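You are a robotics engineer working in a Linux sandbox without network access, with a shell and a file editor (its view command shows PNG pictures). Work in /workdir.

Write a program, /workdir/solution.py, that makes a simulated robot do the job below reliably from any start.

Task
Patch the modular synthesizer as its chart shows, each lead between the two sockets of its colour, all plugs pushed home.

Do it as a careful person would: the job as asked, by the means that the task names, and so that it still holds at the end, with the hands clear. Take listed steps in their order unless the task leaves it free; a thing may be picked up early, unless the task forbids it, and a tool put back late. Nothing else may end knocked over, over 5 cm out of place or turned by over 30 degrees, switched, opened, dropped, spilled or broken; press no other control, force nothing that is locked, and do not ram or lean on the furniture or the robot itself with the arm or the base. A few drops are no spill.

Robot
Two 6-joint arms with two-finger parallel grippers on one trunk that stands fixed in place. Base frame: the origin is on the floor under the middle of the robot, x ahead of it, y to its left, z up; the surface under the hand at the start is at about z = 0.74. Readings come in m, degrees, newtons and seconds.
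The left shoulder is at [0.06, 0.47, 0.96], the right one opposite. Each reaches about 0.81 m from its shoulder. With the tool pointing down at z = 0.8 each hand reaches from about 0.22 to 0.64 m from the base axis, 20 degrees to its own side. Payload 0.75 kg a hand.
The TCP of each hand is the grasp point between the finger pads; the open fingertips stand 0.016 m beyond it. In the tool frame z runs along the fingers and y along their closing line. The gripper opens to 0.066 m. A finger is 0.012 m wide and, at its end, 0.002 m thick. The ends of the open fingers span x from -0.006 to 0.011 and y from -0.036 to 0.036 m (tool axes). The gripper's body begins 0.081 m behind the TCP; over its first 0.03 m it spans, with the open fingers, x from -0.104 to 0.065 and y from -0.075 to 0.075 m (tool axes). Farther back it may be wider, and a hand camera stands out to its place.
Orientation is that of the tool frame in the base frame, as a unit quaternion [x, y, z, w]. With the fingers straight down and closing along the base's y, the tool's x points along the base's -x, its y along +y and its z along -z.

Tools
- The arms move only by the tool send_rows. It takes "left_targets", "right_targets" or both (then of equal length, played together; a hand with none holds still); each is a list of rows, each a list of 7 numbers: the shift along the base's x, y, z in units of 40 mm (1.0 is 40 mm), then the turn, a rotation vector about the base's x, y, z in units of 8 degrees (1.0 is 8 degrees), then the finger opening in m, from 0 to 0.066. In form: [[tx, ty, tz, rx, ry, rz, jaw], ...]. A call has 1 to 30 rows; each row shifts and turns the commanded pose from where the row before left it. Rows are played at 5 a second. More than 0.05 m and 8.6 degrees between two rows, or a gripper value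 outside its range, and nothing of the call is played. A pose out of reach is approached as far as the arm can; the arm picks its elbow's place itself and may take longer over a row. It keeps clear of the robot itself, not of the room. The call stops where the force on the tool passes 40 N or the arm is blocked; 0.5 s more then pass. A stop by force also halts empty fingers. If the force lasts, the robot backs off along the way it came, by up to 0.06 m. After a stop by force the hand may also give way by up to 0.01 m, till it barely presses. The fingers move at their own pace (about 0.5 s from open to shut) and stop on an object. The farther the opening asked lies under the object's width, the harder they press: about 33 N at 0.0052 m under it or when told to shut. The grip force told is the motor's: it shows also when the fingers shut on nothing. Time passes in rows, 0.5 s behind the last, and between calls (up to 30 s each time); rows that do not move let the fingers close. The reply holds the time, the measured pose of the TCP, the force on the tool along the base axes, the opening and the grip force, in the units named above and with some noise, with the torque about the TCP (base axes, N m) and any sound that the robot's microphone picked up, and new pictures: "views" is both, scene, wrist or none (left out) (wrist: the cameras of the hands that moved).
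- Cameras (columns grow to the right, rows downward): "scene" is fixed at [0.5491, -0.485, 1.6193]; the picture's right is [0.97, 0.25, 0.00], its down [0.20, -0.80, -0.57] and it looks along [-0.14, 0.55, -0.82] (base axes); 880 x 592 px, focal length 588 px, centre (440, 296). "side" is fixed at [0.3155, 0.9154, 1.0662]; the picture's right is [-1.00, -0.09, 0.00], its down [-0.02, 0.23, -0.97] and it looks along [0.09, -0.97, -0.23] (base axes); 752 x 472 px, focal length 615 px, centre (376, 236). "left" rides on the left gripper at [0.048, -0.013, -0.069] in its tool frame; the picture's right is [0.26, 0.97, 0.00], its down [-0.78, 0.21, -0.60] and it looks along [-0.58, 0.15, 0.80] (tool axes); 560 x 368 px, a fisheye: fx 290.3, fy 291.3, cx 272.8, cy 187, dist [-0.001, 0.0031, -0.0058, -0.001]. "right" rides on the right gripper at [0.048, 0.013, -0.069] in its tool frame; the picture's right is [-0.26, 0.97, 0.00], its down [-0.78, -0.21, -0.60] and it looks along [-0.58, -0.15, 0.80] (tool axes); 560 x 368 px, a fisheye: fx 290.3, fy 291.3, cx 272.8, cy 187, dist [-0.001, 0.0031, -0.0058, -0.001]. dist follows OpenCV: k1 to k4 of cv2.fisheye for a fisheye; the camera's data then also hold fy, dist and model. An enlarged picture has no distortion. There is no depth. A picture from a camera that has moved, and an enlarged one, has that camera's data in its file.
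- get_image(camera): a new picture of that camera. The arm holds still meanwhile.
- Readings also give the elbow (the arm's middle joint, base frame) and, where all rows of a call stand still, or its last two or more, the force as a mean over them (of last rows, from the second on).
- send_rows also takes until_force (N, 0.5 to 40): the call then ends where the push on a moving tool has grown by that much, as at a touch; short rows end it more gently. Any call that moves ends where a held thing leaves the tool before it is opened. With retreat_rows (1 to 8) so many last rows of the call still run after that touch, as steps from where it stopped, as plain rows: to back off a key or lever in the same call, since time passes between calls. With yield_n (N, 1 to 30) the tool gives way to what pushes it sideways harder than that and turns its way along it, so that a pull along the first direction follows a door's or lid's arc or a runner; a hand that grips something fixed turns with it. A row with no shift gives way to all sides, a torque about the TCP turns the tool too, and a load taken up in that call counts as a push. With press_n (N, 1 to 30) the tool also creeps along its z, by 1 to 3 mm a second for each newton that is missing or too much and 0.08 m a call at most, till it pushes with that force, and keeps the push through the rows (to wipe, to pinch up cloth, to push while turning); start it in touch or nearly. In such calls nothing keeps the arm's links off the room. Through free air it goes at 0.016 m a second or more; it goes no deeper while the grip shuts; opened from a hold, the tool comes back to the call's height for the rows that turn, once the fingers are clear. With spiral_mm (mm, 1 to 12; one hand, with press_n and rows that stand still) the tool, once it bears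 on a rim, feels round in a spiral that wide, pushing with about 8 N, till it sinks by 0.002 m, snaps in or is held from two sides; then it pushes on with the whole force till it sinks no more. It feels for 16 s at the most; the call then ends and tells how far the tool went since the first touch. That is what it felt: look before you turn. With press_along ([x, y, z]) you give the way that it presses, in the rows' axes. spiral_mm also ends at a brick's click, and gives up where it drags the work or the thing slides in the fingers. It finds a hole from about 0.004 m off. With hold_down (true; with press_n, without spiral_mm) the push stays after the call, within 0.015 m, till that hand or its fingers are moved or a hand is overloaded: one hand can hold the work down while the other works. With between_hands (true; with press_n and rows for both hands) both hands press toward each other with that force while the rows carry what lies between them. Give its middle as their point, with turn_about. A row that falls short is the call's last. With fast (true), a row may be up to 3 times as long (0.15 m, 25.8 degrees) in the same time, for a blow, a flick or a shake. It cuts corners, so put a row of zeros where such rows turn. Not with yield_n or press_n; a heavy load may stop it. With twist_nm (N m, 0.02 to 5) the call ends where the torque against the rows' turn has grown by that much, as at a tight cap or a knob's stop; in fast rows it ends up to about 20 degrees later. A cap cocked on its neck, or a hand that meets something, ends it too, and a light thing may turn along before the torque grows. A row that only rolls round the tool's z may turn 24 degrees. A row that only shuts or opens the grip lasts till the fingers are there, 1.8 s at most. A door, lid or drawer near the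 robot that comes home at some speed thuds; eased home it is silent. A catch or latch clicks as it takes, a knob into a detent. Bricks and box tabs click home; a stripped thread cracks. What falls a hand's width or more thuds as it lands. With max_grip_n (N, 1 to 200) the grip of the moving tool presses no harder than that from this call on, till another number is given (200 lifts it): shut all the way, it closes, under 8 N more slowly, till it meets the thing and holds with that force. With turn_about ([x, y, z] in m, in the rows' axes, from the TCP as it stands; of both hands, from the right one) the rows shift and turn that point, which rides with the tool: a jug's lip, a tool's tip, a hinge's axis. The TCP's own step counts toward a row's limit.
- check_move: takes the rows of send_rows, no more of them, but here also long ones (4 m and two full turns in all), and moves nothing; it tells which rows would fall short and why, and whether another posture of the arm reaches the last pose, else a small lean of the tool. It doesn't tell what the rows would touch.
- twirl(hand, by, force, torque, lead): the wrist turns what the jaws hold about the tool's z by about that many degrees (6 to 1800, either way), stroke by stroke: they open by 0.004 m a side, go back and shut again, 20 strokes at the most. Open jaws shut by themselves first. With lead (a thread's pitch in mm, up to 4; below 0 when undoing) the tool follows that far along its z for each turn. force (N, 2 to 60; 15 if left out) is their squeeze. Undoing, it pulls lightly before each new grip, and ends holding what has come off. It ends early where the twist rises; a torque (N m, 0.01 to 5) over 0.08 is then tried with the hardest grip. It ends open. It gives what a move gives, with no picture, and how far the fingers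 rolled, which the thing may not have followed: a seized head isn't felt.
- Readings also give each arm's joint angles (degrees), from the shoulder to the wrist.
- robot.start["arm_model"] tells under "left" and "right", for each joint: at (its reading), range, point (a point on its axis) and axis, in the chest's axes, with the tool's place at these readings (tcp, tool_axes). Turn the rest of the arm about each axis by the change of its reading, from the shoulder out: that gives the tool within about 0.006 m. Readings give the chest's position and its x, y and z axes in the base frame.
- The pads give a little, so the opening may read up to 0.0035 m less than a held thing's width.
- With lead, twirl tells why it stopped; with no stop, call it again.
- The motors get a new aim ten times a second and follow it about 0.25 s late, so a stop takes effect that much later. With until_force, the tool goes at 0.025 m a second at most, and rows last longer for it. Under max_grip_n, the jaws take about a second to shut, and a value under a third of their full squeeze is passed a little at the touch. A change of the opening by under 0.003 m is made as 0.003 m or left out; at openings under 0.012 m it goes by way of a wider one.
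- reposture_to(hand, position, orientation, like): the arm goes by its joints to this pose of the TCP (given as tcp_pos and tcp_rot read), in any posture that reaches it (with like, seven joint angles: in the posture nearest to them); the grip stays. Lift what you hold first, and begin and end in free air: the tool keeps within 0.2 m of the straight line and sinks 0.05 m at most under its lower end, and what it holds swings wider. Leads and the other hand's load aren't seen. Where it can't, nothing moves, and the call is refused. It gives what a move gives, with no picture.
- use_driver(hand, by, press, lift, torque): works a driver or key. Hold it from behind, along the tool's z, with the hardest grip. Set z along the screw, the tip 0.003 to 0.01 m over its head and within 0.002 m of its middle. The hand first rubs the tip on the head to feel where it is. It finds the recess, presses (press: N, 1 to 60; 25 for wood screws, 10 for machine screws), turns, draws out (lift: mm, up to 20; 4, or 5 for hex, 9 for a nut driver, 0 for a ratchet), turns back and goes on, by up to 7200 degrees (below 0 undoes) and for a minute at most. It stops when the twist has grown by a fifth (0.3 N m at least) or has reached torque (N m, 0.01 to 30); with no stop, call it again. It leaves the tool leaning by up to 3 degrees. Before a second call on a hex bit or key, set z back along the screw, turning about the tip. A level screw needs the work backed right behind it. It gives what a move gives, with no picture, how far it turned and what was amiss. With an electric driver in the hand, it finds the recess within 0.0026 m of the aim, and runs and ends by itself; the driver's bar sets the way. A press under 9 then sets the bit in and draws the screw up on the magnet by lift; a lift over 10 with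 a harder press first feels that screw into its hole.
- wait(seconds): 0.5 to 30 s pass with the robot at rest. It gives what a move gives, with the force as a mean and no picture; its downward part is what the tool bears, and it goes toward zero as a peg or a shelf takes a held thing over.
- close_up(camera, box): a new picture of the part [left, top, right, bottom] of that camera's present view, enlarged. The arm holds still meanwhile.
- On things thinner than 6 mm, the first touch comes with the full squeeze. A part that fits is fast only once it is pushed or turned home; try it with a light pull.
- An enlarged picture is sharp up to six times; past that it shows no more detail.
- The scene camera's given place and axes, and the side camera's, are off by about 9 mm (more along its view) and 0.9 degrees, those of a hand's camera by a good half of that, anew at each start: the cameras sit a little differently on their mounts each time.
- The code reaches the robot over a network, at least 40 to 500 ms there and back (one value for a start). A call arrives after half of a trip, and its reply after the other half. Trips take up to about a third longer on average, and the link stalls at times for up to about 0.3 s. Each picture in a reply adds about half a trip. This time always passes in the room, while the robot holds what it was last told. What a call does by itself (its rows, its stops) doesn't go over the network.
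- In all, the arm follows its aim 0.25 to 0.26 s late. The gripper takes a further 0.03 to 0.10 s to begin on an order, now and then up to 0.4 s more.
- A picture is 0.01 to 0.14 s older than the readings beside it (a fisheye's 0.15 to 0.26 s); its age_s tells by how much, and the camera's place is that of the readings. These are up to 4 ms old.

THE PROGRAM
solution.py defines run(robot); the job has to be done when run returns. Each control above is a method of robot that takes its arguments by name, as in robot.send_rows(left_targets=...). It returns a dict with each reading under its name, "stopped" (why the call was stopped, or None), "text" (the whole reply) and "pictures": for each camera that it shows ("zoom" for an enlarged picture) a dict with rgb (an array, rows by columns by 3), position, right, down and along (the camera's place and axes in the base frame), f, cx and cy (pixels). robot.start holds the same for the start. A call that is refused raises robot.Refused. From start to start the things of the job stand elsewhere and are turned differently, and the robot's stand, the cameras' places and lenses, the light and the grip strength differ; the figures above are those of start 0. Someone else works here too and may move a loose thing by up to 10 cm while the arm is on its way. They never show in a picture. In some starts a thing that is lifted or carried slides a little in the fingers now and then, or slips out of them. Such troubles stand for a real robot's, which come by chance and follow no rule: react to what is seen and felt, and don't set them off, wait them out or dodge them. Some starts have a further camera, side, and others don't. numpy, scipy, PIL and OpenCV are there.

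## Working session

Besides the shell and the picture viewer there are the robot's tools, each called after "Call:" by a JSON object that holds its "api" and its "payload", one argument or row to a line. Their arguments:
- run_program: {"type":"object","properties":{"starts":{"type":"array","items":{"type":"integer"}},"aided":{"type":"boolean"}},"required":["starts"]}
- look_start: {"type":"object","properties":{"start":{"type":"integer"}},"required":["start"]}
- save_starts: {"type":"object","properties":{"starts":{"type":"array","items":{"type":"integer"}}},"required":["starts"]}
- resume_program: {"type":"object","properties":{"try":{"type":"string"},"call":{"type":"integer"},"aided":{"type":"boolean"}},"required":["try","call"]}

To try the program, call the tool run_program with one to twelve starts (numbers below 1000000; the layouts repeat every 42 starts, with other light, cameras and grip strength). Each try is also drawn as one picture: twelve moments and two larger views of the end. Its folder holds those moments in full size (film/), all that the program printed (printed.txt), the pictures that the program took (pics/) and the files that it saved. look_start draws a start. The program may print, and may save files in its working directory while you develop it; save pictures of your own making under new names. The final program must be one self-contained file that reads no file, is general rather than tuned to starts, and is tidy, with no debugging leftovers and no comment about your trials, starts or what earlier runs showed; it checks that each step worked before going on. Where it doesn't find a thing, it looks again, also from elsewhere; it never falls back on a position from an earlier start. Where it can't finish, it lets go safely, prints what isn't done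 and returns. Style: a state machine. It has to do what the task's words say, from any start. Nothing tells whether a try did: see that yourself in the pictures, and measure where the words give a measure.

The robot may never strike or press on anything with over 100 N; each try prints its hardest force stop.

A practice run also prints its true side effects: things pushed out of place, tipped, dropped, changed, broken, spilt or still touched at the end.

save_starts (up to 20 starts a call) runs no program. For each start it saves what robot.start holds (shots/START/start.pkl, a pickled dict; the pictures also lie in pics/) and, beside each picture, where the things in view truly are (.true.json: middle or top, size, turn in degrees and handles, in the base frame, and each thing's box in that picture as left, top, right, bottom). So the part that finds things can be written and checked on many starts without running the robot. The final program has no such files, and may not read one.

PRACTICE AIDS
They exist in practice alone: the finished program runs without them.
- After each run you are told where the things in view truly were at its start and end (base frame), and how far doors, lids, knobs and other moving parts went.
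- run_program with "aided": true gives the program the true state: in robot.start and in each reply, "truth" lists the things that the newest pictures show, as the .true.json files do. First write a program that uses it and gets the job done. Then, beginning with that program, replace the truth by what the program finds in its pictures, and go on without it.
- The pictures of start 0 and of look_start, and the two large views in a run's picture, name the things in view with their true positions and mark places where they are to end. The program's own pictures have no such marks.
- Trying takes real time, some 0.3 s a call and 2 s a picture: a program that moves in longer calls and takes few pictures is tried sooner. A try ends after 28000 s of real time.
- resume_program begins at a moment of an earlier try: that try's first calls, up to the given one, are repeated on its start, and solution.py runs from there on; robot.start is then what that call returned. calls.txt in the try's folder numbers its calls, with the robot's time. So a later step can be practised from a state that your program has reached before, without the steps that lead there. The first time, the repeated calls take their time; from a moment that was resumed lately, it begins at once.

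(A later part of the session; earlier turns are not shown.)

```bash
cd /workdir && cat src/e_sight.py src/f_plug.py
```

```text
# Finger shape in the tool frame; widths and thickness grow with the distance from the tip.
FINGER_X, FINGER_TIP = 0.003, 0.016
FINGER_HALF, FINGER_FLARE = 0.005, 0.218
FINGER_THICK, FINGER_WEDGE, FINGER_SPLAY = 0.0013, 0.413, 0.042


def behind_fingers(hand, eye, points, margin=0.0008):
    """Which of the points the hand's own fingers hide from the eye."""
    start, ends = hand.pose.local(eye), hand.pose.local(points)
    half, inner = FINGER_HALF + FINGER_FLARE * FINGER_TIP + margin, hand.width / 2
    hidden = np.zeros(ends.shape[:-1], bool)
    for side in (1, -1):
        normals = np.array([(0, -side, 0), (0, side, FINGER_WEDGE), (1, 0, FINGER_FLARE), (-1, 0, FINGER_FLARE), (0, 0, 1)])
        limits = vec(margin - inner, inner + FINGER_THICK + FINGER_WEDGE * FINGER_TIP + margin,
                     half + FINGER_X, half - FINGER_X, FINGER_TIP + margin)
        rates = (ends - start) @ normals.T + 1e-12
        crossings = (limits - normals @ start) / rates
        enter = np.where(rates < 0, crossings, 0).max(-1)
        hidden |= enter < np.minimum(np.where(rates > 0, crossings, 1).min(-1), 0.985)
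    return hidden


class Edges:
    """The edges in a picture, and the means to lay a model's outline on them."""

    def __init__(self, camera):
        self.camera = camera
        image = cv2.GaussianBlur(np.sqrt(camera.rgb.astype(np.float32) + 6), (0, 0), 0.9)
        slope = (cv2.Sobel(image, -1, 1, 0) + 1j * cv2.Sobel(image, -1, 0, 1)) / 8
        square = (slope ** 2).mean(2)
        self.squares = cv2.GaussianBlur(np.dstack([square.real, square.imag]).astype(np.float32), (0, 0), 0.7)
        self.grain = max(0.02, 1.5 * float(np.median(np.sqrt(length(self.squares)))))

    def pull(self, axes, points, tangents, shown, pivot, stiffness, so_far, reach):
        """One step that lays outlines on their likeliest edges within `reach` pixels, and each point's support.

        The step is a shift and a turn about the pivot, in the given axes; the outlines may be many.
        """
        uv = self.camera.project(points)
        along = self.camera.project(points + 1e-4 * tangents) - uv
        normal = unit(along[..., ::-1] * (1, -1))
        steps = np.arange(-reach - 1, reach + 2)
        squares = pixels_at(self.squares, uv[..., None, :] + normal[..., None, :] * steps[:, None])
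        doubled = np.stack([normal[..., 0] ** 2 - normal[..., 1] ** 2, 2 * normal[..., 0] * normal[..., 1]], -1)
        strength = np.sqrt(over(3 * (squares * doubled[..., None, :]).sum(-1) - 2 * length(squares)))
        before, middle, after = strength[..., :-2], strength[..., 1:-1], strength[..., 2:]
        places = steps[1:-1] + np.clip(0.5 * (before - after) / np.minimum(before - 2 * middle + after, -1e-6), -0.5, 0.5)
        weights = ((middle > before) & (middle >= after) & np.asarray(shown)[..., None]) * over(1 - self.grain / (middle + 1e-9)) ** 2
        axes = axes.T[:, None, None]
        motions = np.concatenate([np.broadcast_to(axes, (3, *points.shape)), np.cross(axes, points - pivot[..., None, :])])
        effects = np.moveaxis(((self.camera.project(points + 1e-5 * motions) - uv) * normal).sum(-1), 0, -1) / 1e-5
        step = np.zeros_like(so_far)
        for spread in np.maximum(np.geomspace(reach / 2, reach / 5, 3), 0.8):
            odds = weights * np.exp(-0.5 * ((places - effects @ step[..., None]) / spread) ** 2)
            total = odds.sum(-1) + 1e-9
            tug = np.swapaxes(effects * (total / (total + 0.15))[..., None], -1, -2) / (4 * spread ** 2)
            aims = (odds * places).sum(-1) / total
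            step = np.linalg.solve(tug @ effects + stiffness, tug @ aims[..., None] - stiffness @ so_far[..., None])[..., 0]
        return step, odds.max(-1)


def nudged(pose, step, pivot):
    """A pose shifted, and turned about a pivot, by a step in its own axes."""
    centre = Pose(pivot, pose.R)
    return centre @ Pose(step[..., :3], turn(step[..., 3:])) @ centre.inverse() @ pose


def finger_outline(opening):
    """Points on the outline of both fingertips as the hand's camera sees them, with outward directions."""
    def corner(side, edge, back, outer):
        thickness = FINGER_THICK + FINGER_WEDGE * back if outer else FINGER_SPLAY * back
        return vec(FINGER_X + edge * (FINGER_HALF + FINGER_FLARE * back),
                   side * (opening / 2 + thickness), FINGER_TIP - back)

    points, normals = [], []
    for side in (1, -1):
        for a, b, normal, count in (((1, 0, 0), (-1, 0, 0), (0, -side, 0), 6), ((-1, 0, 0), (-1, 0.025, 0), (0, -side, 0), 12),
                                    ((1, 0, 1), (1, 0.025, 1), (0.7, 0, 0.7), 14), ((1, 0, 0), (1, 0, 1), (0.7, 0, 0.7), 2)):
            parts = (np.arange(count)[:, None] + 0.5) / count
            points.extend(corner(side, *a) * (1 - parts) + corner(side, *b) * parts)
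            normals += [normal] * count
    return np.array(points), np.array(normals, float)


def camera_offset(views):
    """How far a hand's camera truly sits from its given place (tool frame), and how well that fits.

    Each view is a picture of the dark fingertips against the table, with the tool's pose and opening.
    """
    images = [np.log(cv2.GaussianBlur(camera.rgb.max(2).astype(np.float32), (0, 0), 0.8) + 15) for camera, _, _ in views]
    shift = np.zeros(3)
    for span, count, across in ((0.018, 25, 0.0012), (0.002, 9, 0.0005), (0.0008, 9, 0.0003), (0.0003, 7, 0.0002)):
        shifts = shift + np.array(list(itertools.product(np.linspace(-span, span, count), repeat=3)))
        merits = 0
        for image, (camera, pose, opening) in zip(images, views):
            points, normals = finger_outline(opening)
            outside, inside = (camera.sample(image, pose.world(points + k * across * normals - shifts[:, None]))
                               for k in (1, -1))
            merits = merits + np.clip(outside - inside, -0.8, 0.8).mean(1) / len(views)
        shift = shifts[merits.argmax()]
    return shift, merits.max()
# A plug's frame has its origin at the front of the barrel and its z toward the tip of the pin.
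PIN_LENGTH, PIN_RADIUS, TIP_RADIUS = 0.030, 0.00315, 0.00175
BARREL_LENGTH, BARREL_RADIUS = 0.030, 0.007
CONE_LENGTH, CONE_RADII, CORD_RADIUS = 0.010, (0.0045, 0.003), 0.0022
PLUG_BACK = BARREL_LENGTH + CONE_LENGTH
MAP_STEP, STENCIL_HALF = 0.001, 46
SEEN, GLIMPSED, FAINT = 0.45, 0.3, 0.08  # merits from which a fitted plug is believed: anywhere, near a guess, in a socket

TABLE_RGB = vec(118, 140, 112)
PALETTE = {"red": (190, 50, 40), "orange": (225, 120, 35), "yellow": (216, 190, 60), "pink": (230, 140, 165),
           "purple": (119, 70, 146), "blue": (52, 93, 160), "white": (234, 224, 203)}


def chroma(rgb):
    """Colour as a complex number: its angle is the hue, its size the saturation."""
    r, g, b = np.moveaxis(np.asarray(rgb, np.float32), -1, 0)
    return ((r - g) + 1j * ((r + g) / 2 - b)) / (r + g + b + 12)


def likeness(rgb, colour):
    """From 0 to 1, how much each white-balanced pixel looks like the plastic of that colour."""
    seen, wanted, light = chroma(rgb), chroma(PALETTE[colour]), rgb.max(-1)
    if colour == "white":
        return (ramp(np.abs(seen - wanted), 0.065, 0.03) * ramp(light, 40, 110)).astype(np.float32)
    ratio = seen / wanted
    hue = ramp(np.abs(np.angle(ratio, deg=True)), *((19, 9) if colour in ("red", "orange", "yellow") else (36, 20)))
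    saturation = ramp(np.abs(ratio), 0.3, 0.6) * ramp(np.abs(ratio), 2.5, 1.9)
    return (hue * saturation * ramp(light, 18, 45)).astype(np.float32)


def plug_pose(origin, axis, across=(0.6, 0.8, 0.01)):
    """A plug's frame with its y as near to `across` as the axis allows."""
    x = unit(np.cross(across, axis))
    return Pose(origin, np.c_[x, np.cross(unit(axis), x), unit(axis)])


def outline_table():
    """Where a plug can show edges: rows of place along it, radius, taper, and angle round it or side of a flank."""
    taper = (CONE_RADII[0] - CONE_RADII[1]) / CONE_LENGTH
    flanks = [(s, PIN_RADIUS, 0) for s in np.linspace(0.002, PIN_LENGTH - 0.003, 10)]
    flanks += [(-s, BARREL_RADIUS, 0) for s in np.linspace(0.001, BARREL_LENGTH - 0.002, 13)]
    flanks += [(-BARREL_LENGTH - s, CONE_RADII[0] - taper * s, taper) for s in np.linspace(0.002, CONE_LENGTH - 0.001, 4)]
    rims = [(s, radius, 0, math.tau * (k + 0.5) / count) for s, radius, count in
            ((PIN_LENGTH, TIP_RADIUS, 8), (0, BARREL_RADIUS, 22), (0.0004 - BARREL_LENGTH, BARREL_RADIUS - 0.0003, 22)) for k in range(count)]
    table = np.array([(*flank, side) for flank in flanks for side in (1, -1)] + rims)
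    return *table.T, np.arange(len(table)) < 2 * len(flanks)


OUTLINE = outline_table()


def plug_outline(plugs, eye):
    """Points on the edges of plugs as seen from the eye, the edges' directions, and which points the plug does not hide."""
    s, radius, taper, angle, flank = OUTLINE
    height = ((eye - plugs.p) * plugs.z).sum(-1, keepdims=True)
    facing = eye - plugs.p - height * plugs.z
    distance = length(facing)[..., None]
    axes = np.stack([facing / distance, np.cross(plugs.z, facing / distance), plugs.z], -2)
    angle = np.where(flank, angle * np.arccos(np.clip((radius + taper * (height - s)) / distance, -0.9, 0.9)), angle)
    cos, sin = np.cos(angle), np.sin(angle)
    x, y = radius * cos, radius * sin
    tangents = np.stack([np.where(flank, taper * cos, -sin), np.where(flank, taper * sin, cos), flank + 0 * x], -1)
    nearest = (x * (x - distance) + y * y) / ((x - distance) ** 2 + y * y)
    shown = np.ones(x.shape, bool)
    for ends, girth in (((0, PIN_LENGTH - 0.002), PIN_RADIUS), ((0.001 - BARREL_LENGTH, 0), BARREL_RADIUS),
                        ((-PLUG_BACK - 0.01, -BARREL_LENGTH), CONE_RADII[1]), ((0, PIN_LENGTH), TIP_RADIUS)):
        enter, leave = np.sort([np.clip((end - s) / (height - s + 1e-9), 0, 1) for end in ends], axis=0)
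        t = np.clip(nearest, enter, leave)
        shown &= (leave - enter < 1e-4) | (np.hypot(x + t * (distance - x), y - t * y) > girth - 0.00005)
    return plugs.p[..., None, :] + np.stack([x, y, s + 0 * x], -1) @ axes, tangents @ axes, shown


def plug_stencil(plug, eye, plane):
    """How a plug shows on a map of that plane: its colour (sum 1) against its surroundings (sum -1), and its edges' directions."""
    def cells(points):
        start, ends = plane.local(eye), plane.local(points)
        return (start + (ends - start) * start[2] / (start[2] - ends[..., 2:]))[..., :2] / MAP_STEP + STENCIL_HALF

    def shape(*rims):
        corners = cells(plug.world([radius * compass(angle) + s * UP for s, radius in rims for angle in range(0, 360, 30)]))
        hull = cv2.convexHull(np.round(8 * corners[:, ::-1]).astype(np.int32))
        return cv2.fillConvexPoly(np.zeros((2 * STENCIL_HALF + 1,) * 2, np.float32), hull, 1, shift=3)

    barrel = shape((0, BARREL_RADIUS - 0.001), (-BARREL_LENGTH, BARREL_RADIUS - 0.001))
    cord = shape((-BARREL_LENGTH, CONE_RADII[0]), (-PLUG_BACK - 0.006, CORD_RADIUS))
    rest = 1 - cv2.dilate(np.maximum(barrel, cord), np.ones((3, 3)))
    around = shape((0.004, BARREL_RADIUS + 0.004), (-PLUG_BACK, BARREL_RADIUS + 0.003)) * rest
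    pin = shape((0, PIN_RADIUS - 0.001), (PIN_LENGTH, PIN_RADIUS - 0.001)) * rest
    colour = sum(weight * mask / (mask.sum() + 1) for weight, mask in ((0.8, barrel), (0.2, cord), (-0.65, around), (-0.35, pin)))
    points, tangents, shown = plug_outline(plug, eye)
    places, along = cells(points[shown]), cells(points[shown] + 1e-4 * tangents[shown]) - cells(points[shown])
    edges = np.zeros(colour.shape, np.complex64)
    np.add.at(edges, tuple(np.clip(np.round(places).astype(int), 0, 2 * STENCIL_HALF).T), -(unit(along) @ (1, 1j)) ** 2 / 65)
    return np.dstack([colour, edges.real, edges.imag]).astype(np.float32)


class Sight:
    """A picture from a hand's camera, prepared for finding plugs of one colour."""

    def __init__(self, camera, hand, colour, other=None, floor=0.0):
        self.camera, self.hand, self.other, self.floor, self.eye = camera, hand, other, floor, camera.pose.p
        self.colour, self.rgb = colour, cv2.GaussianBlur(camera.rgb.astype(np.float32) * hand.gains, (0, 0), 0.8)
        self.like = likeness(self.rgb, colour)
        self.edges = Edges(camera)

    def visible(self, points):
        shown = self.camera.sees(points) & (points[..., 2] > self.floor) & ~behind_fingers(self.hand, self.eye, points)
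        return shown & ~behind_fingers(self.other, self.eye, points, 0.002) if self.other else shown

    def evidence(self, points):
        """Above zero where the colour shows, below where it does not, zero where the view is blocked."""
        return ((self.camera.sample(self.like, points) - 0.4) * self.visible(points)).astype(np.float32)

    def clutter(self, points):
        """From 0 to 1, how much leads of other colours show at the points."""
        rgb = self.camera.sample(self.rgb, points)
        return np.max([likeness(rgb, colour) for colour in PALETTE if colour != self.colour], axis=0)

    def map_of(self, plane, reach):
        """The points of a plane within reach of its origin, and the colour and edge directions there and a stencil beyond."""
        points = plane_points(plane, *[reach + STENCIL_HALF * MAP_STEP] * 2, MAP_STEP)
        uv, shown = self.camera.project(points), self.visible(points)
        blur = 0.5 * MAP_STEP * self.camera.focal[0] / norm(plane.p - self.eye)
        image = pixels_at(cv2.GaussianBlur(np.sqrt(self.rgb + 6), (0, 0), blur), uv)
        squares = (((cv2.Sobel(image, -1, 0, 1) + 1j * cv2.Sobel(image, -1, 1, 0)) / 8) ** 2).mean(2)
        edges = squares / (np.abs(squares) + 0.03) * cv2.erode(shown.astype(np.uint8), np.ones((3, 3)))
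        layers = np.dstack([(pixels_at(self.like, uv) - 0.4) * shown, edges.real, edges.imag]).astype(np.float32)
        return points[STENCIL_HALF:-STENCIL_HALF, STENCIL_HALF:-STENCIL_HALF], layers

    def search(self, guess, reach, depth, swing):
        """Rough poses of plugs near a guess, best first: `reach` across the view, `depth` along it, `swing` in degrees."""
        middle = guess.ahead(-BARREL_LENGTH / 2).p
        plane, found = plug_pose(middle, middle - self.eye, guess.z), []
        angles = np.linspace(-swing, swing, 1 + 2 * math.ceil(swing / 5))
        plugs = [Pose(middle, turn(math.radians(angle) * plane.z) @ guess.R).ahead(BARREL_LENGTH / 2) for angle in angles]
        stencils = [plug_stencil(plug, self.eye, plane) for plug in plugs]
        span = math.log(1 + depth / norm(middle - self.eye))
        for scale in np.linspace(-span, span, 1 + 2 * math.ceil(span / 0.11)):
            layer = Pose(self.eye + math.exp(scale) * (middle - self.eye), plane.R)
            points, layers = self.map_of(layer, reach)
            stray = 0.1 * np.sum((points - layer.p) ** 2, -1) / reach ** 2 + 0.04 * (scale / span) ** 2
            for angle, plug, stencil in zip(angles, plugs, stencils):
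                merit = cv2.matchTemplate(layers, stencil, cv2.TM_CCORR) - stray - 0.04 * (angle / swing) ** 2
                spot = points[np.unravel_index(merit.argmax(), merit.shape)]
                found.append((merit.max(), Pose(spot, turn_onto(plane.z, unit(spot - self.eye)) @ plug.R).ahead(BARREL_LENGTH / 2)))
        poses = []
        for _, plug in sorted(found, key=lambda entry: -entry[0]):
            if len(poses) < 10 and sum(norm(np.cross(plug.p - other.p, unit(other.p - self.eye))) < 0.008 for other in poses) < 4:
                poses.append(plug)
        return poses

    def settle(self, guess, sigma, starts=()):
        """The plug whose outline lies best on the picture's edges, and its merit from about 0 to 1.

        `sigma` tells how far it may be from the guess: along the plug's x, y, z, and in degrees about its x and y.
        """
        sigma, middle = np.r_[sigma[:3], np.radians(sigma[3:]), 1e-3], guess.ahead(-BARREL_LENGTH / 2)
        seeds = [np.r_[middle.local(start.ahead(-BARREL_LENGTH / 2).p), rotvec_of(turn_onto(UP, start.z @ guess.R))]
                 for start in starts or [guess]]
        scatter = np.minimum(sigma, vec(0.002, 0.002, 0.002, 0.2, 0.2, 0) if starts else sigma)
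        steps = np.vstack([seeds, np.resize(seeds, (40, 6)) + CHANCE.normal(size=(40, 6)) * scatter])
        pixels_per_metre = self.camera.focal[0] / norm(middle.p - self.eye)
        for reach, keep in ((0.0025, 60), (0.0015, 16), (0.001, 8), (0.0006, 5), (0.0005, 1)):
            plugs = nudged(guess, steps, middle.p)
            points, tangents, shown = plug_outline(plugs, self.eye)
            shown &= self.visible(points)
            step, support = self.edges.pull(guess.R, points, tangents, shown, plugs.ahead(-BARREL_LENGTH / 2).p,
                                            np.diag(sigma ** -2), steps, max(3, round(reach * pixels_per_metre)))
            merits = (support - 0.2 * shown).sum(1) / 60 + 0.5 * self.colouring(plugs)
            steps = steps + step
            order = np.argsort(0.01 * ((steps / sigma) ** 2).sum(1) - merits)[:keep]
            steps, merit = steps[order], float(merits[order[0]])
        return nudged(guess, steps[0], middle.p), merit

    def colouring(self, plugs):
        """How well the colour fills the barrels of plugs, and stops beside them and at their pins; from about 0 to 1."""
        across = unit(np.cross(plugs.z, plugs.p - self.eye))
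        inside = [(s, side) for s in np.linspace(-0.027, -0.003, 5) for side in (-0.0045, 0, 0.0045)]
        beside = [(s, side) for s in (-0.024, -0.015, -0.006) for side in (-0.0095, 0.0095)]
        pin = [(s, side) for s in (0.008, 0.015, 0.022) for side in (-0.0015, 0.0015)]
        return sum(weight * self.evidence(plugs.p[..., None, :] + np.array(spots) @ np.stack([plugs.z, across], -2)).mean(-1)
                   for weight, spots in ((1, inside), (-0.6, beside), (-0.4, pin)))

    def find(self, guess, reach, depth=0.02, swing=20):
        """The likeliest plug near a guess, and its merit."""
        spread = max(reach, depth) / 2
        plug, merit = self.settle(guess, vec(spread, spread, spread, swing / 2, swing / 2), self.search(guess, reach, depth, swing))
        return plug, merit * (self.colouring(plug) > 0.05)

    def lying(self, height):
        """All plugs that lie at about this height with their merits, best first."""
        plane, found = Pose(self.eye + self.camera.pose.z * (height - self.eye[2]) / self.camera.pose.z[2], np.eye(3)), []
        points, layers = self.map_of(plane, 0.24)
        points, layers = points[::2, ::2], cv2.pyrDown(layers)
        plugs = [plug_pose(plane.p, compass(angle), compass(angle + 90)).ahead(BARREL_LENGTH / 2) for angle in range(0, 360, 8)]
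        merits = np.array([cv2.matchTemplate(layers, 4 * cv2.pyrDown(plug_stencil(plug, plane.p + UP, plane)), cv2.TM_CCORR)
                           for plug in plugs])
        best = merits.max(0)
        tops = np.argwhere((best > 0.45) & (best == cv2.dilate(best, np.ones((9, 9)))))
        for i, j in sorted(tops, key=lambda top: -best[tuple(top)])[:6]:
            rough = plugs[merits[:, i, j].argmax()].shifted(points[i, j] - plane.p)
            plug, merit = self.settle(rough, vec(0.004, 0.004, 0.004, 10, 4), [rough])
            if merit > SEEN and all(norm(plug.p - other.p) > 0.012 for other, _ in found):
                found.append((plug, merit))
        return sorted(found, key=lambda entry: -entry[1])


def white_balance(rgb):
    """Gains that give the green table top, which fills much of the picture, its known colour."""
    pixels = rgb[::4, ::4].reshape(-1, 3).astype(np.float32)
    table = pixels[(np.abs(chroma(pixels) - chroma(TABLE_RGB)) < 0.06) & (pixels[:, 1] > 70)]
    return (TABLE_RGB / np.median(table, axis=0) if len(table) > 500 else np.ones(3)).astype(np.float32)
```

```bash
cd /workdir && cat src/g_panel.py src/g_sheet.py src/h_room.py
```

```text
# The panel's frame has its origin on the middle socket, x toward the knobs and z up.
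TABLE_Z, PANEL_Z = 0.74, 0.816
COLUMN_PITCH, ROW_PITCH, RING_RADIUS, HOLE_RADIUS = 0.055, 0.05284, 0.008, 0.0037
SOCKETS = {(column, row): vec((1 - row) * ROW_PITCH, (2 - column) * COLUMN_PITCH, 0)
           for column in range(5) for row in range(3)}


def gray_of(camera):
    return cv2.cvtColor(camera.rgb, cv2.COLOR_RGB2GRAY)


def ring_response(gray, step):
    """How much each spot of a top view looks like the middle of a bright socket ring on the dark panel."""
    n = int(0.0115 / step)
    rows, columns = np.mgrid[-n:n + 1, -n:n + 1] * step
    radius, angle = np.hypot(rows, columns), np.arctan2(rows, columns)
    light, contrasts = np.log(gray.astype(np.float32) + 12), []
    for k in range(6):
        sector = np.cos(angle - k * math.pi / 3) > 0.8
        ring, around = (((radius > low) & (radius < high) & sector).astype(np.float32)
                        for low, high in ((0.0045, 0.0076), (0.0086, 0.0114)))
        contrasts.append(cv2.filter2D(light, -1, ring / ring.sum() - around / around.sum()))
    return np.clip(np.mean(contrasts, 0) - np.std(contrasts, 0), 0, 1)


def summit(values):
    """The position, finer than a cell, and the height of a map's top; no height where it lies on the border."""
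    i, j = np.unravel_index(values.argmax(), values.shape)
    if not (0 < i < values.shape[0] - 1 and 0 < j < values.shape[1] - 1):
        return vec(i, j), 0.0
    fine = [0.5 * (a - c) / min(a - 2 * b + c, -1e-9) for a, b, c in (values[i - 1:i + 2, j], values[i, j - 1:j + 2])]
    return vec(i, j) + fine, float(values[i, j])


def solve_pose(camera, pose, points, pixels, sway=0.03, lean=0.1):
    """The pose near a guess that puts its points on the pixels, and each point's miss in pixels."""
    def moved(x):
        return Pose(pose.p + x[:3], turn(x[3:]) @ pose.R)

    def misses(x):
        return np.r_[(camera.project(moved(x).world(points)) - pixels).ravel(), x[:3] / sway, x[3:] / lean]

    best = least_squares(misses, np.zeros(6), loss="soft_l1", x_scale=[1e-3] * 3 + [1e-2] * 3)
    return moved(best.x), np.linalg.norm(best.fun[:-6].reshape(-1, 2), axis=1)


def find_rings(camera):
    """The panel's pose from a picture of all its sockets, and how many rings bear it out."""
    gray, step = gray_of(camera), 0.001
    points = plane_points(Pose((0.43, 0, PANEL_Z), np.eye(3)), 0.25, 0.4, step)
    votes = cv2.dilate(ring_response(camera.sample(gray, points), step), np.ones((9, 9)))
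    votes, points = np.pad(np.minimum(votes, 0.45)[::3, ::3], 60), points[::3, ::3]
    grid, (height, width), best = np.array(list(SOCKETS.values())), points.shape[:2], -1
    for yaw, scale in itertools.product(np.radians(np.arange(-44, 45, 2)), np.linspace(0.92, 1.08, 5)):
        cells = 60 + np.round(grid @ rot_z(yaw).T * scale / (3 * step)).astype(int)
        tally = sum(votes[i:i + height, j:j + width] for i, j, _ in cells)
        if tally.max() > best:
            best, middle = tally.max(), points[np.unravel_index(tally.argmax(), tally.shape)]
            pose = Pose(camera.pose.p + (middle - camera.pose.p) / scale, rot_z(yaw))
    return fit_rings(camera, pose, grid, (0.012, 0.005, 0.003))


def fit_rings(camera, pose, sockets, reaches, least=6, lean=0.1):
    """The panel's pose near a guess, from the rings of these sockets, and how many of them bear it out."""
    gray = gray_of(camera)
    for reach in reaches:
        found, pixels = [], []
        for socket in sockets:
            patch = plane_points(Pose(pose.world(socket), pose.R), reach + 0.012, reach + 0.012, 0.0005)
            place, strength = summit(ring_response(camera.sample(gray, patch), 0.0005)[24:-24, 24:-24])
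            if strength > 0.12:
                found.append(socket)
                pixels.append(camera.project(pose.world(socket + np.r_[place * 0.0005 - reach, 0])))
        if len(found) < least:
            return pose, 0
        pose, misses = solve_pose(camera, pose, np.array(found), np.array(pixels), lean=lean)
    return pose, int((misses < 2).sum())


def behind_plug(plug, eye, points):
    """Which of the points a plug hides from the eye."""
    centres = plug.ahead(np.linspace(PIN_LENGTH, -PLUG_BACK, 18)).p - eye
    radii = np.where(np.arange(18) < 7, PIN_RADIUS + 0.001, BARREL_RADIUS + 0.0015)
    return (length(np.cross(unit(points - eye)[:, None], centres)) < radii).any(1)


def trace_rings(sight, panel, sockets, plugs, pivot):
    """The panel's pose from the edges of the rings in a near view, and how many rings' worth of edge bear it out."""
    spokes = np.array([compass(angle) for angle in range(0, 360, 18)])
    rims = np.concatenate([SOCKETS[socket] + radius * spokes for socket in sockets for radius in (RING_RADIUS, HOLE_RADIUS)])
    shown = sight.visible(panel.world(rims))
    for plug in plugs:
        shown &= ~behind_plug(plug, sight.eye, panel.world(rims))
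    if shown.sum() < 20:
        return panel, 0.0
    rims, tangents = rims[shown], np.resize(np.cross(UP, spokes), rims.shape)[shown] @ panel.R.T
    sigma, pixels_per_metre = vec(0.005, 0.005, 0.004, 0.012, 0.012, 0.02), sight.camera.focal[0] / norm(pivot - sight.eye)
    steps = np.array([(x, y, 0, 0, 0, 0) for x, y in itertools.product(np.linspace(-0.009, 0.009, 7), repeat=2)])
    for reach, keep in ((0.002, 6), (0.001, 2), (0.0006, 1)):
        points = nudged(panel, steps, pivot).spread(rims)
        step, support = sight.edges.pull(panel.R, points, tangents, True, pivot, np.diag(sigma ** -2), steps,
                                         max(3, round(reach * pixels_per_metre)))
        order = np.argsort(-support.sum(1))[:keep]
        steps, rings = (steps + step)[order], support[order[0]].sum() / 40
    return nudged(panel, steps[0], pivot), rings


def solve_offsets(views, hands):
    """Find the joints' offsets that make all views of the level panel agree; returns the panel's pose.

    A view holds a hand, its joint readings and the panel's pose in its tool frame.
    """
    spread = np.tile((0.01, 0.015, 0.015, 0.04, 0.04, 0.04), len(hands))

    def panel_at(x):
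        return Pose((x[0], x[1], PANEL_Z), rot_z(x[2]))

    def misses(x):
        panel, offsets, found = panel_at(x), x[3:].reshape(-1, 6), [x[3:] / spread]
        for hand, q, seen in views:
            there = hand.arm.forward(q + offsets[hands.index(hand)]) @ seen
            found += [(there.p - panel.p) / 0.0015, rotvec_of(there.R @ panel.R.T) / 0.005]
        return np.concatenate(found)

    best = least_squares(misses, np.r_[0.43, np.zeros(2 + len(spread))], loss="soft_l1", f_scale=2).x
    for hand, offsets in zip(hands, best[3:].reshape(-1, 6)):
        hand.q, hand.offsets = hand.q + offsets - hand.offsets, offsets
        hand.pose = hand.arm.forward(hand.q)
    return panel_at(best)
# The chart's frame has its origin on the middle dot, x up the sheet and z out of it. Its dots are spaced like the sockets.
CHART_SLOPE, CHART_RISE = math.radians(60.5), 0.0966
CHART_BOX = (-0.111, -0.286, -0.2), (0.195, 0.147, 0)
LEGEND_DOTS = [(0.1315 - 0.0334 * k, -0.156, 0) for k in range(7)]
BLANK_SPOTS = [(x, y, 0) for x in (0.082, 0.104, -0.1) for y in np.linspace(-0.11, 0.11, 5)]
PAPER_RGB = vec(190, 184, 167)


def disc(*radii):
    return np.array([radius * compass(angle) for radius in radii for angle in range(0, 360, 45)])


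def find_chart(camera, gains, panel):
    """The chart's pose from its coloured dots and blank paper, and how well they fit (up to about 1)."""
    rgb = cv2.GaussianBlur(camera.rgb.astype(np.float32) * gains, (0, 0), 0.8)
    tint = np.abs(chroma(rgb) - chroma(PAPER_RGB))
    ink = (ramp(tint, 0.06, 0.14) * np.max([likeness(rgb, colour) for colour in PALETTE], axis=0)).astype(np.float32)
    paper = (ramp(tint, 0.1, 0.05) * ramp(rgb.max(-1), 50, 100)).astype(np.float32)
    dots = np.array([*SOCKETS.values(), *LEGEND_DOTS])

    def poses(rows):
        return Pose(rows[..., :3], rot_z(rows[..., 3]) @ rot_y(-CHART_SLOPE))

    def merits(rows, spots):
        charts = poses(rows)
        return camera.sample(ink, charts.spread(spots)).mean(-1) * camera.sample(paper, charts.spread(np.array(BLANK_SPOTS))).mean(-1)

    places = plane_points(Pose((panel.p[0] + 0.32, panel.p[1] + 0.06, TABLE_Z + CHART_RISE), np.eye(3)), 0.15, 0.22, 0.005).reshape(-1, 3)
    rough = [np.c_[places, np.full(len(places), yaw)] for yaw in np.radians(np.arange(-30, 31, 2.5))]
    best = np.vstack(rough)[np.concatenate([merits(rows, dots) for rows in rough]).argmax()]
    span, spots = vec(0.01, 0.01, 0.008, 0.06), (dots[:, None] + disc(0.004, 0.008)).reshape(-1, 3)
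    best, merit, _ = minimise(lambda rows: (-merits(rows, spots), 0 * rows[:, 0]), best - span, best + span, count=300, start=best)
    return poses(best), -merit


def read_dots(camera, chart):
    """The sockets that the chart marks, by colour; each dot is judged against the paper around it."""
    inks, marked = {**PALETTE, "unused": (70, 70, 66)}, {}
    for socket, spot in SOCKETS.items():
        dot, around = (camera.sample(camera.rgb, chart.world(spot + disc(*radii))) for radii in ((0.001, 0.003), (0.012, 0.015, 0.018)))
        paper = np.median(around[np.argsort(around.sum(1))[10:]], axis=0)
        rgb = np.median(dot, axis=0) * PAPER_RGB / np.maximum(paper, 1)
        miss, colour = min((norm(rgb - ink), colour) for colour, ink in inks.items())
        marked.setdefault(colour if miss < 55 else "unclear", []).append(socket)
    marked.pop("unused", None)
    return marked
CORD_LENGTH, CORD_BEND = 0.25, 0.027
ARCH_HALF, ARCH_HEIGHT = 0.02, 0.135
FINGER_SPHERES, CAMERA_SPHERE = 12, 22


def hand_spheres(name, opening):
    """The gripper as spheres (x, y, z, radius) in the tool frame, the fingers first."""
    spheres = []
    for back, side in itertools.product((0.004, 0.012, 0.022, 0.036, 0.054, 0.075), (1, -1)):
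        radius = 0.0045 + 0.22 * back
        spheres.append((FINGER_X, side * (opening / 2 + 0.2 * back), FINGER_TIP - back, radius))
    spheres += [(0, y, -0.1, 0.026) for y in np.linspace(-0.054, 0.054, 5)]
    spheres += [(0, 0, z, 0.038) for z in (-0.135, -0.17, -0.2)]
    spheres += [(-0.087, 0, -0.117, 0.03), (-0.05, 0, -0.125, 0.022), (0.05, -0.013 * SIDE[name], -0.074, 0.019)]
    return np.array(spheres)


def body(hand, q, opening=None):
    """Gripper, forearm and held plug at these joint angles, as sphere centres in the base frame and radii."""
    elbow, wrist, pose = hand.arm.links(q)
    spheres = hand_spheres(hand.name, hand.width if opening is None else opening)
    centres = spheres[:, :3] @ np.swapaxes(pose.R, -1, -2) + pose.p[..., None, :]
    forearm = elbow[..., None, :] + np.linspace(0, 0.8, 5)[:, None] * (wrist - elbow)[..., None, :]
    return np.concatenate([centres, forearm], -2), np.r_[spheres[:, 3], np.full(5, 0.042)]


def without_fingers(spheres):
    return spheres[0][..., FINGER_SPHERES:, :], spheres[1][FINGER_SPHERES:]


def beads(start, end, count, radius):
    """A row of spheres between two points."""
    return start[..., None, :] + np.linspace(0, 1, count)[:, None] * (end - start)[..., None, :], np.full(count, radius)


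def hanging_spot(plug):
    """About where the front of the other plug's barrel hangs when only this one is held."""
    half_bend = np.arccos(np.clip(plug.z[..., 2:], -1, 1)) / 2
    drop = CORD_LENGTH + 0.012 + PLUG_BACK - 2 * CORD_BEND * (1 - np.cos(half_bend))
    return plug.ahead(-PLUG_BACK).p - 2 * CORD_BEND * np.sin(half_bend) * unit(plug.z * (1, 1, 0)) - drop * UP


def cord_end(plug):
    """The point behind a plug from which its cord can go any way."""
    return plug.ahead(-PLUG_BACK - CORD_BEND).p


def cord_slack(one, another):
    return CORD_LENGTH - 2 * CORD_BEND - length(cord_end(one) - cord_end(another))


def wrapping(plug, far_end):
    """Millimetres by which the cord's far end lies where the cord would double back round a plug held by its barrel."""
    x, y, z = np.moveaxis(((far_end - plug.p)[..., None, :] @ plug.R)[..., 0, :], -1, 0)
    return 1000 * over(np.minimum(z + 0.04, x + 0.04 - 0.6 * np.abs(y)))


def drooping(plug):
    """Faults of a plug from which its lead hangs: if it points down, the cord falls past it and may wind round it."""
    return 30 * over(-0.2 - plug.z[..., 2])


def gap_between(a, b):
    """The least distance between two sets of spheres."""
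    squares = (a[0] ** 2).sum(-1)[..., :, None] + (b[0] ** 2).sum(-1)[..., None, :] - 2 * a[0] @ np.swapaxes(b[0], -1, -2)
    return (np.sqrt(over(squares)) - a[1][:, None] - b[1]).min((-1, -2))


def lack(gap, wanted):
    """Millimetres by which a gap falls short."""
    return 1000 * over(wanted - gap)


def fence_gaps(panel, spheres, pairs, half_width, height):
    """Each sphere's distance to the nearest of upright walls that stand on the panel between pairs of sockets."""
    points = panel.local(spheres[0])
    starts, ends = (np.array([SOCKETS[pair[k]][:2] for pair in pairs]) for k in (0, 1))
    flat, chords = points[..., :2], ends - starts
    ahead, spans = flat @ chords.T - (starts * chords).sum(1), (chords ** 2).sum(1) + 1e-12
    along = np.clip(ahead / spans, 0, 1)
    squares = ((starts ** 2).sum(1) - 2 * flat @ starts.T + along * (along * spans - 2 * ahead)).min(-1) + (flat ** 2).sum(-1)
    return box_gaps(np.stack([np.sqrt(over(squares)) - half_width, points[..., 2] - height], -1)) - spheres[1]


def box_gaps(beyond):
    """Signed distance to a box from how far a point lies beyond its faces along each axis."""
    return length(over(beyond)) - over(-beyond.max(-1))


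class Room:
    """What the hands keep clear of: the furniture, the synthesizer, its chart, and the leads that are patched."""

    def __init__(self):
        self.panel = None
        self.chart = None
        self.seated = {}

    def blocks(self):
        """Boxes as (frame, low corner, high corner)."""
        base = Pose(np.zeros(3), np.eye(3))
        blocks = [(base, (-1, -2, 0), (2, 2, TABLE_Z)), (base, (-1, -2, 0), (0.18, 2, 0.835)),
                  (base, (-1, -0.15, 0), (0.09, 0.15, 2))]
        blocks += [(base, (-0.1, y - 0.06, 0), (0.13, y + 0.06, 1.0)) for y in (0.47, -0.47)]
        if self.panel:
            blocks += [(self.panel, (-0.085, -0.152, -0.1), (0.147, 0.152, 0.003)),
                       (self.panel, (0.08, -0.13, 0), (0.112, 0.13, 0.03))]
        return blocks + ([(self.chart, *CHART_BOX)] if self.chart else [])

    def arches(self):
        """The pairs of sockets over which a cord stands."""
        return [(a, b) for a, b in itertools.combinations(sorted(self.seated), 2) if self.seated[a] == self.seated[b]]

    def gap(self, spheres):
        """The least distance from a set of spheres to the hard things in the room."""
        gaps = []
        for frame, low, high in self.blocks():
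            inside = frame.local(spheres[0])
            gaps.append(box_gaps(np.maximum(low - inside, inside - high)) - spheres[1])
        if self.seated:
            gaps.append(fence_gaps(self.panel, spheres, list(zip(self.seated, self.seated)), BARREL_RADIUS, PLUG_BACK))
        return np.min(gaps, axis=(0, -1))

    def hides(self, point, eye):
        """Whether a hard thing lies between the eye and a point."""
        return self.gap(beads(eye, point + 0.01 * unit(eye - point), 60, 0.0)) < -0.004

    def faults(self, spheres, margin):
        """Millimetres of missing clearance; cords give way, so those to cords count less."""
        faults, arches = lack(self.gap(spheres), margin), self.arches()
        if arches:
            faults = faults + 0.3 * lack(fence_gaps(self.panel, spheres, arches, ARCH_HALF, ARCH_HEIGHT).min(-1), margin)
        return faults


def minimise(cost, low, high, count=600, rounds=6, start=None):
    """Search a box of parameters; cost(rows) gives each row's faults and its dislike. Returns the best row and its faults."""
    low, high = np.array(low, float), np.array(high, float)
    rows = CHANCE.uniform(low, high, (2 * count, len(low)))
    if start is not None:
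        rows[0] = start
    for step in range(rounds + 1):
        faults, dislike = cost(rows)
        order = np.argsort(faults + dislike)[:count // 20]
        if step == rounds:
            return rows[order[0]], float(faults[order[0]]), float(dislike[order[0]])
        parents = np.repeat(rows[order], 19, axis=0)
        rows = np.vstack([rows[order], parents + CHANCE.normal(size=parents.shape) * (high - low) * 0.1 * 0.6 ** step])
        rows = np.clip(rows, low, high)


class Planner:
    """Finds routes that keep the arms off the room and each other, and the lead slack and free."""

    def __init__(self, hands, room):
        self.hands, self.room = hands, room
        self.anchor = None

    def faults(self, postures, moving, margin=0.025, plugs_clear=None):
        """Millimetres of missing clearance for arrays of postures of both hands."""
        bodies = {hand: body(hand, q) for hand, q in postures.items()}
        faults = 2 * lack(gap_between(*bodies.values()), margin + 0.005)
        for hand in moving:
            faults = faults + self.room.faults(bodies[hand], margin)
        plugs = {hand: hand.arm.forward(q) @ hand.held for hand, q in postures.items() if hand.hold}
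        for hand, plug in plugs.items():
            shape = beads(plug.ahead(PIN_LENGTH).p, plug.ahead(-PLUG_BACK).p, 3, 0.007)
            other = next(bodies[other] for other in bodies if other is not hand)
            faults = faults + lack(gap_between(shape, other), 0.015)
            if hand in (plugs_clear or moving):
                faults = faults + self.room.faults(shape, 0.012)
        ends = list(plugs.values()) + ([self.anchor] if self.anchor else [])
        if len(ends) == 2:
            slack = cord_slack(*ends)
            faults = faults + lack(slack, 0.012) + (0.2 * lack(-slack, -0.06) if len(plugs) == 2 else 0)
            faults = faults + sum(0.3 * wrapping(plug, cord_end(end)) for (hand, plug), end in zip(plugs.items(), ends[::-1])
                                  if hand.hold == "barrel")
            cord = beads(*np.broadcast_arrays(*map(cord_end, ends)), 8, 0.002)
        elif plugs:
            cord = beads(cord_end(ends[0]), hanging_spot(ends[0]) - PIN_LENGTH * UP, 10, 0.01)
            faults = faults + 0.5 * self.room.faults(cord, 0.01) + drooping(ends[0])
        else:
            return faults
        for hand, spheres in bodies.items():
            faults = faults + 0.5 * lack(gap_between(cord, without_fingers(spheres) if hand.hold else spheres), 0 if hand.hold else 0.02)
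        return faults

    def routes(self, goals):
        """Joint routes for the hands that have goals: curves bent away from whatever is in the way."""
        t = np.linspace(0, 1, 21)[:, None]
        bends = np.c_[t * (1 - t) ** 2, t ** 2 * (1 - t)] * 6.75

        def curves(rows):
            pulls = rows.reshape(len(rows), len(goals), 2, 6)
            return {hand: hand.q + t * (goal - hand.q) + bends @ pulls[:, k] for k, (hand, goal) in enumerate(goals.items())}

        def cost(rows):
            moving = curves(rows)
            faults = self.faults({hand: moving.get(hand, hand.q) for hand in self.hands}, goals)
            faults = faults + sum(hand.arm.strain(q, margin=8) for hand, q in moving.items())
            excused = np.maximum(faults[:, :1] * (1 - t.T) ** 3, faults[:, -1:] * t.T ** 3)
            return over(faults - excused).max(1) + over(faults - excused).mean(1), 4 * length(rows)

        best = np.zeros(12 * len(goals))
        faults = cost(best[None])[0][0]
        for span, count, enough in ((0.25, 120, 3), (0.5, 120, 4), (0.8, 240, 12)):
            if faults > enough:
                limit = np.tile(vec(1, 1, 1, 1.5, 1.5, 1.5) * span, 2 * len(goals))
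                best, faults, _ = minimise(cost, -limit, limit, count=count, rounds=7, start=best)
        return {hand: curve[0] for hand, curve in curves(best[None]).items()}, faults
```

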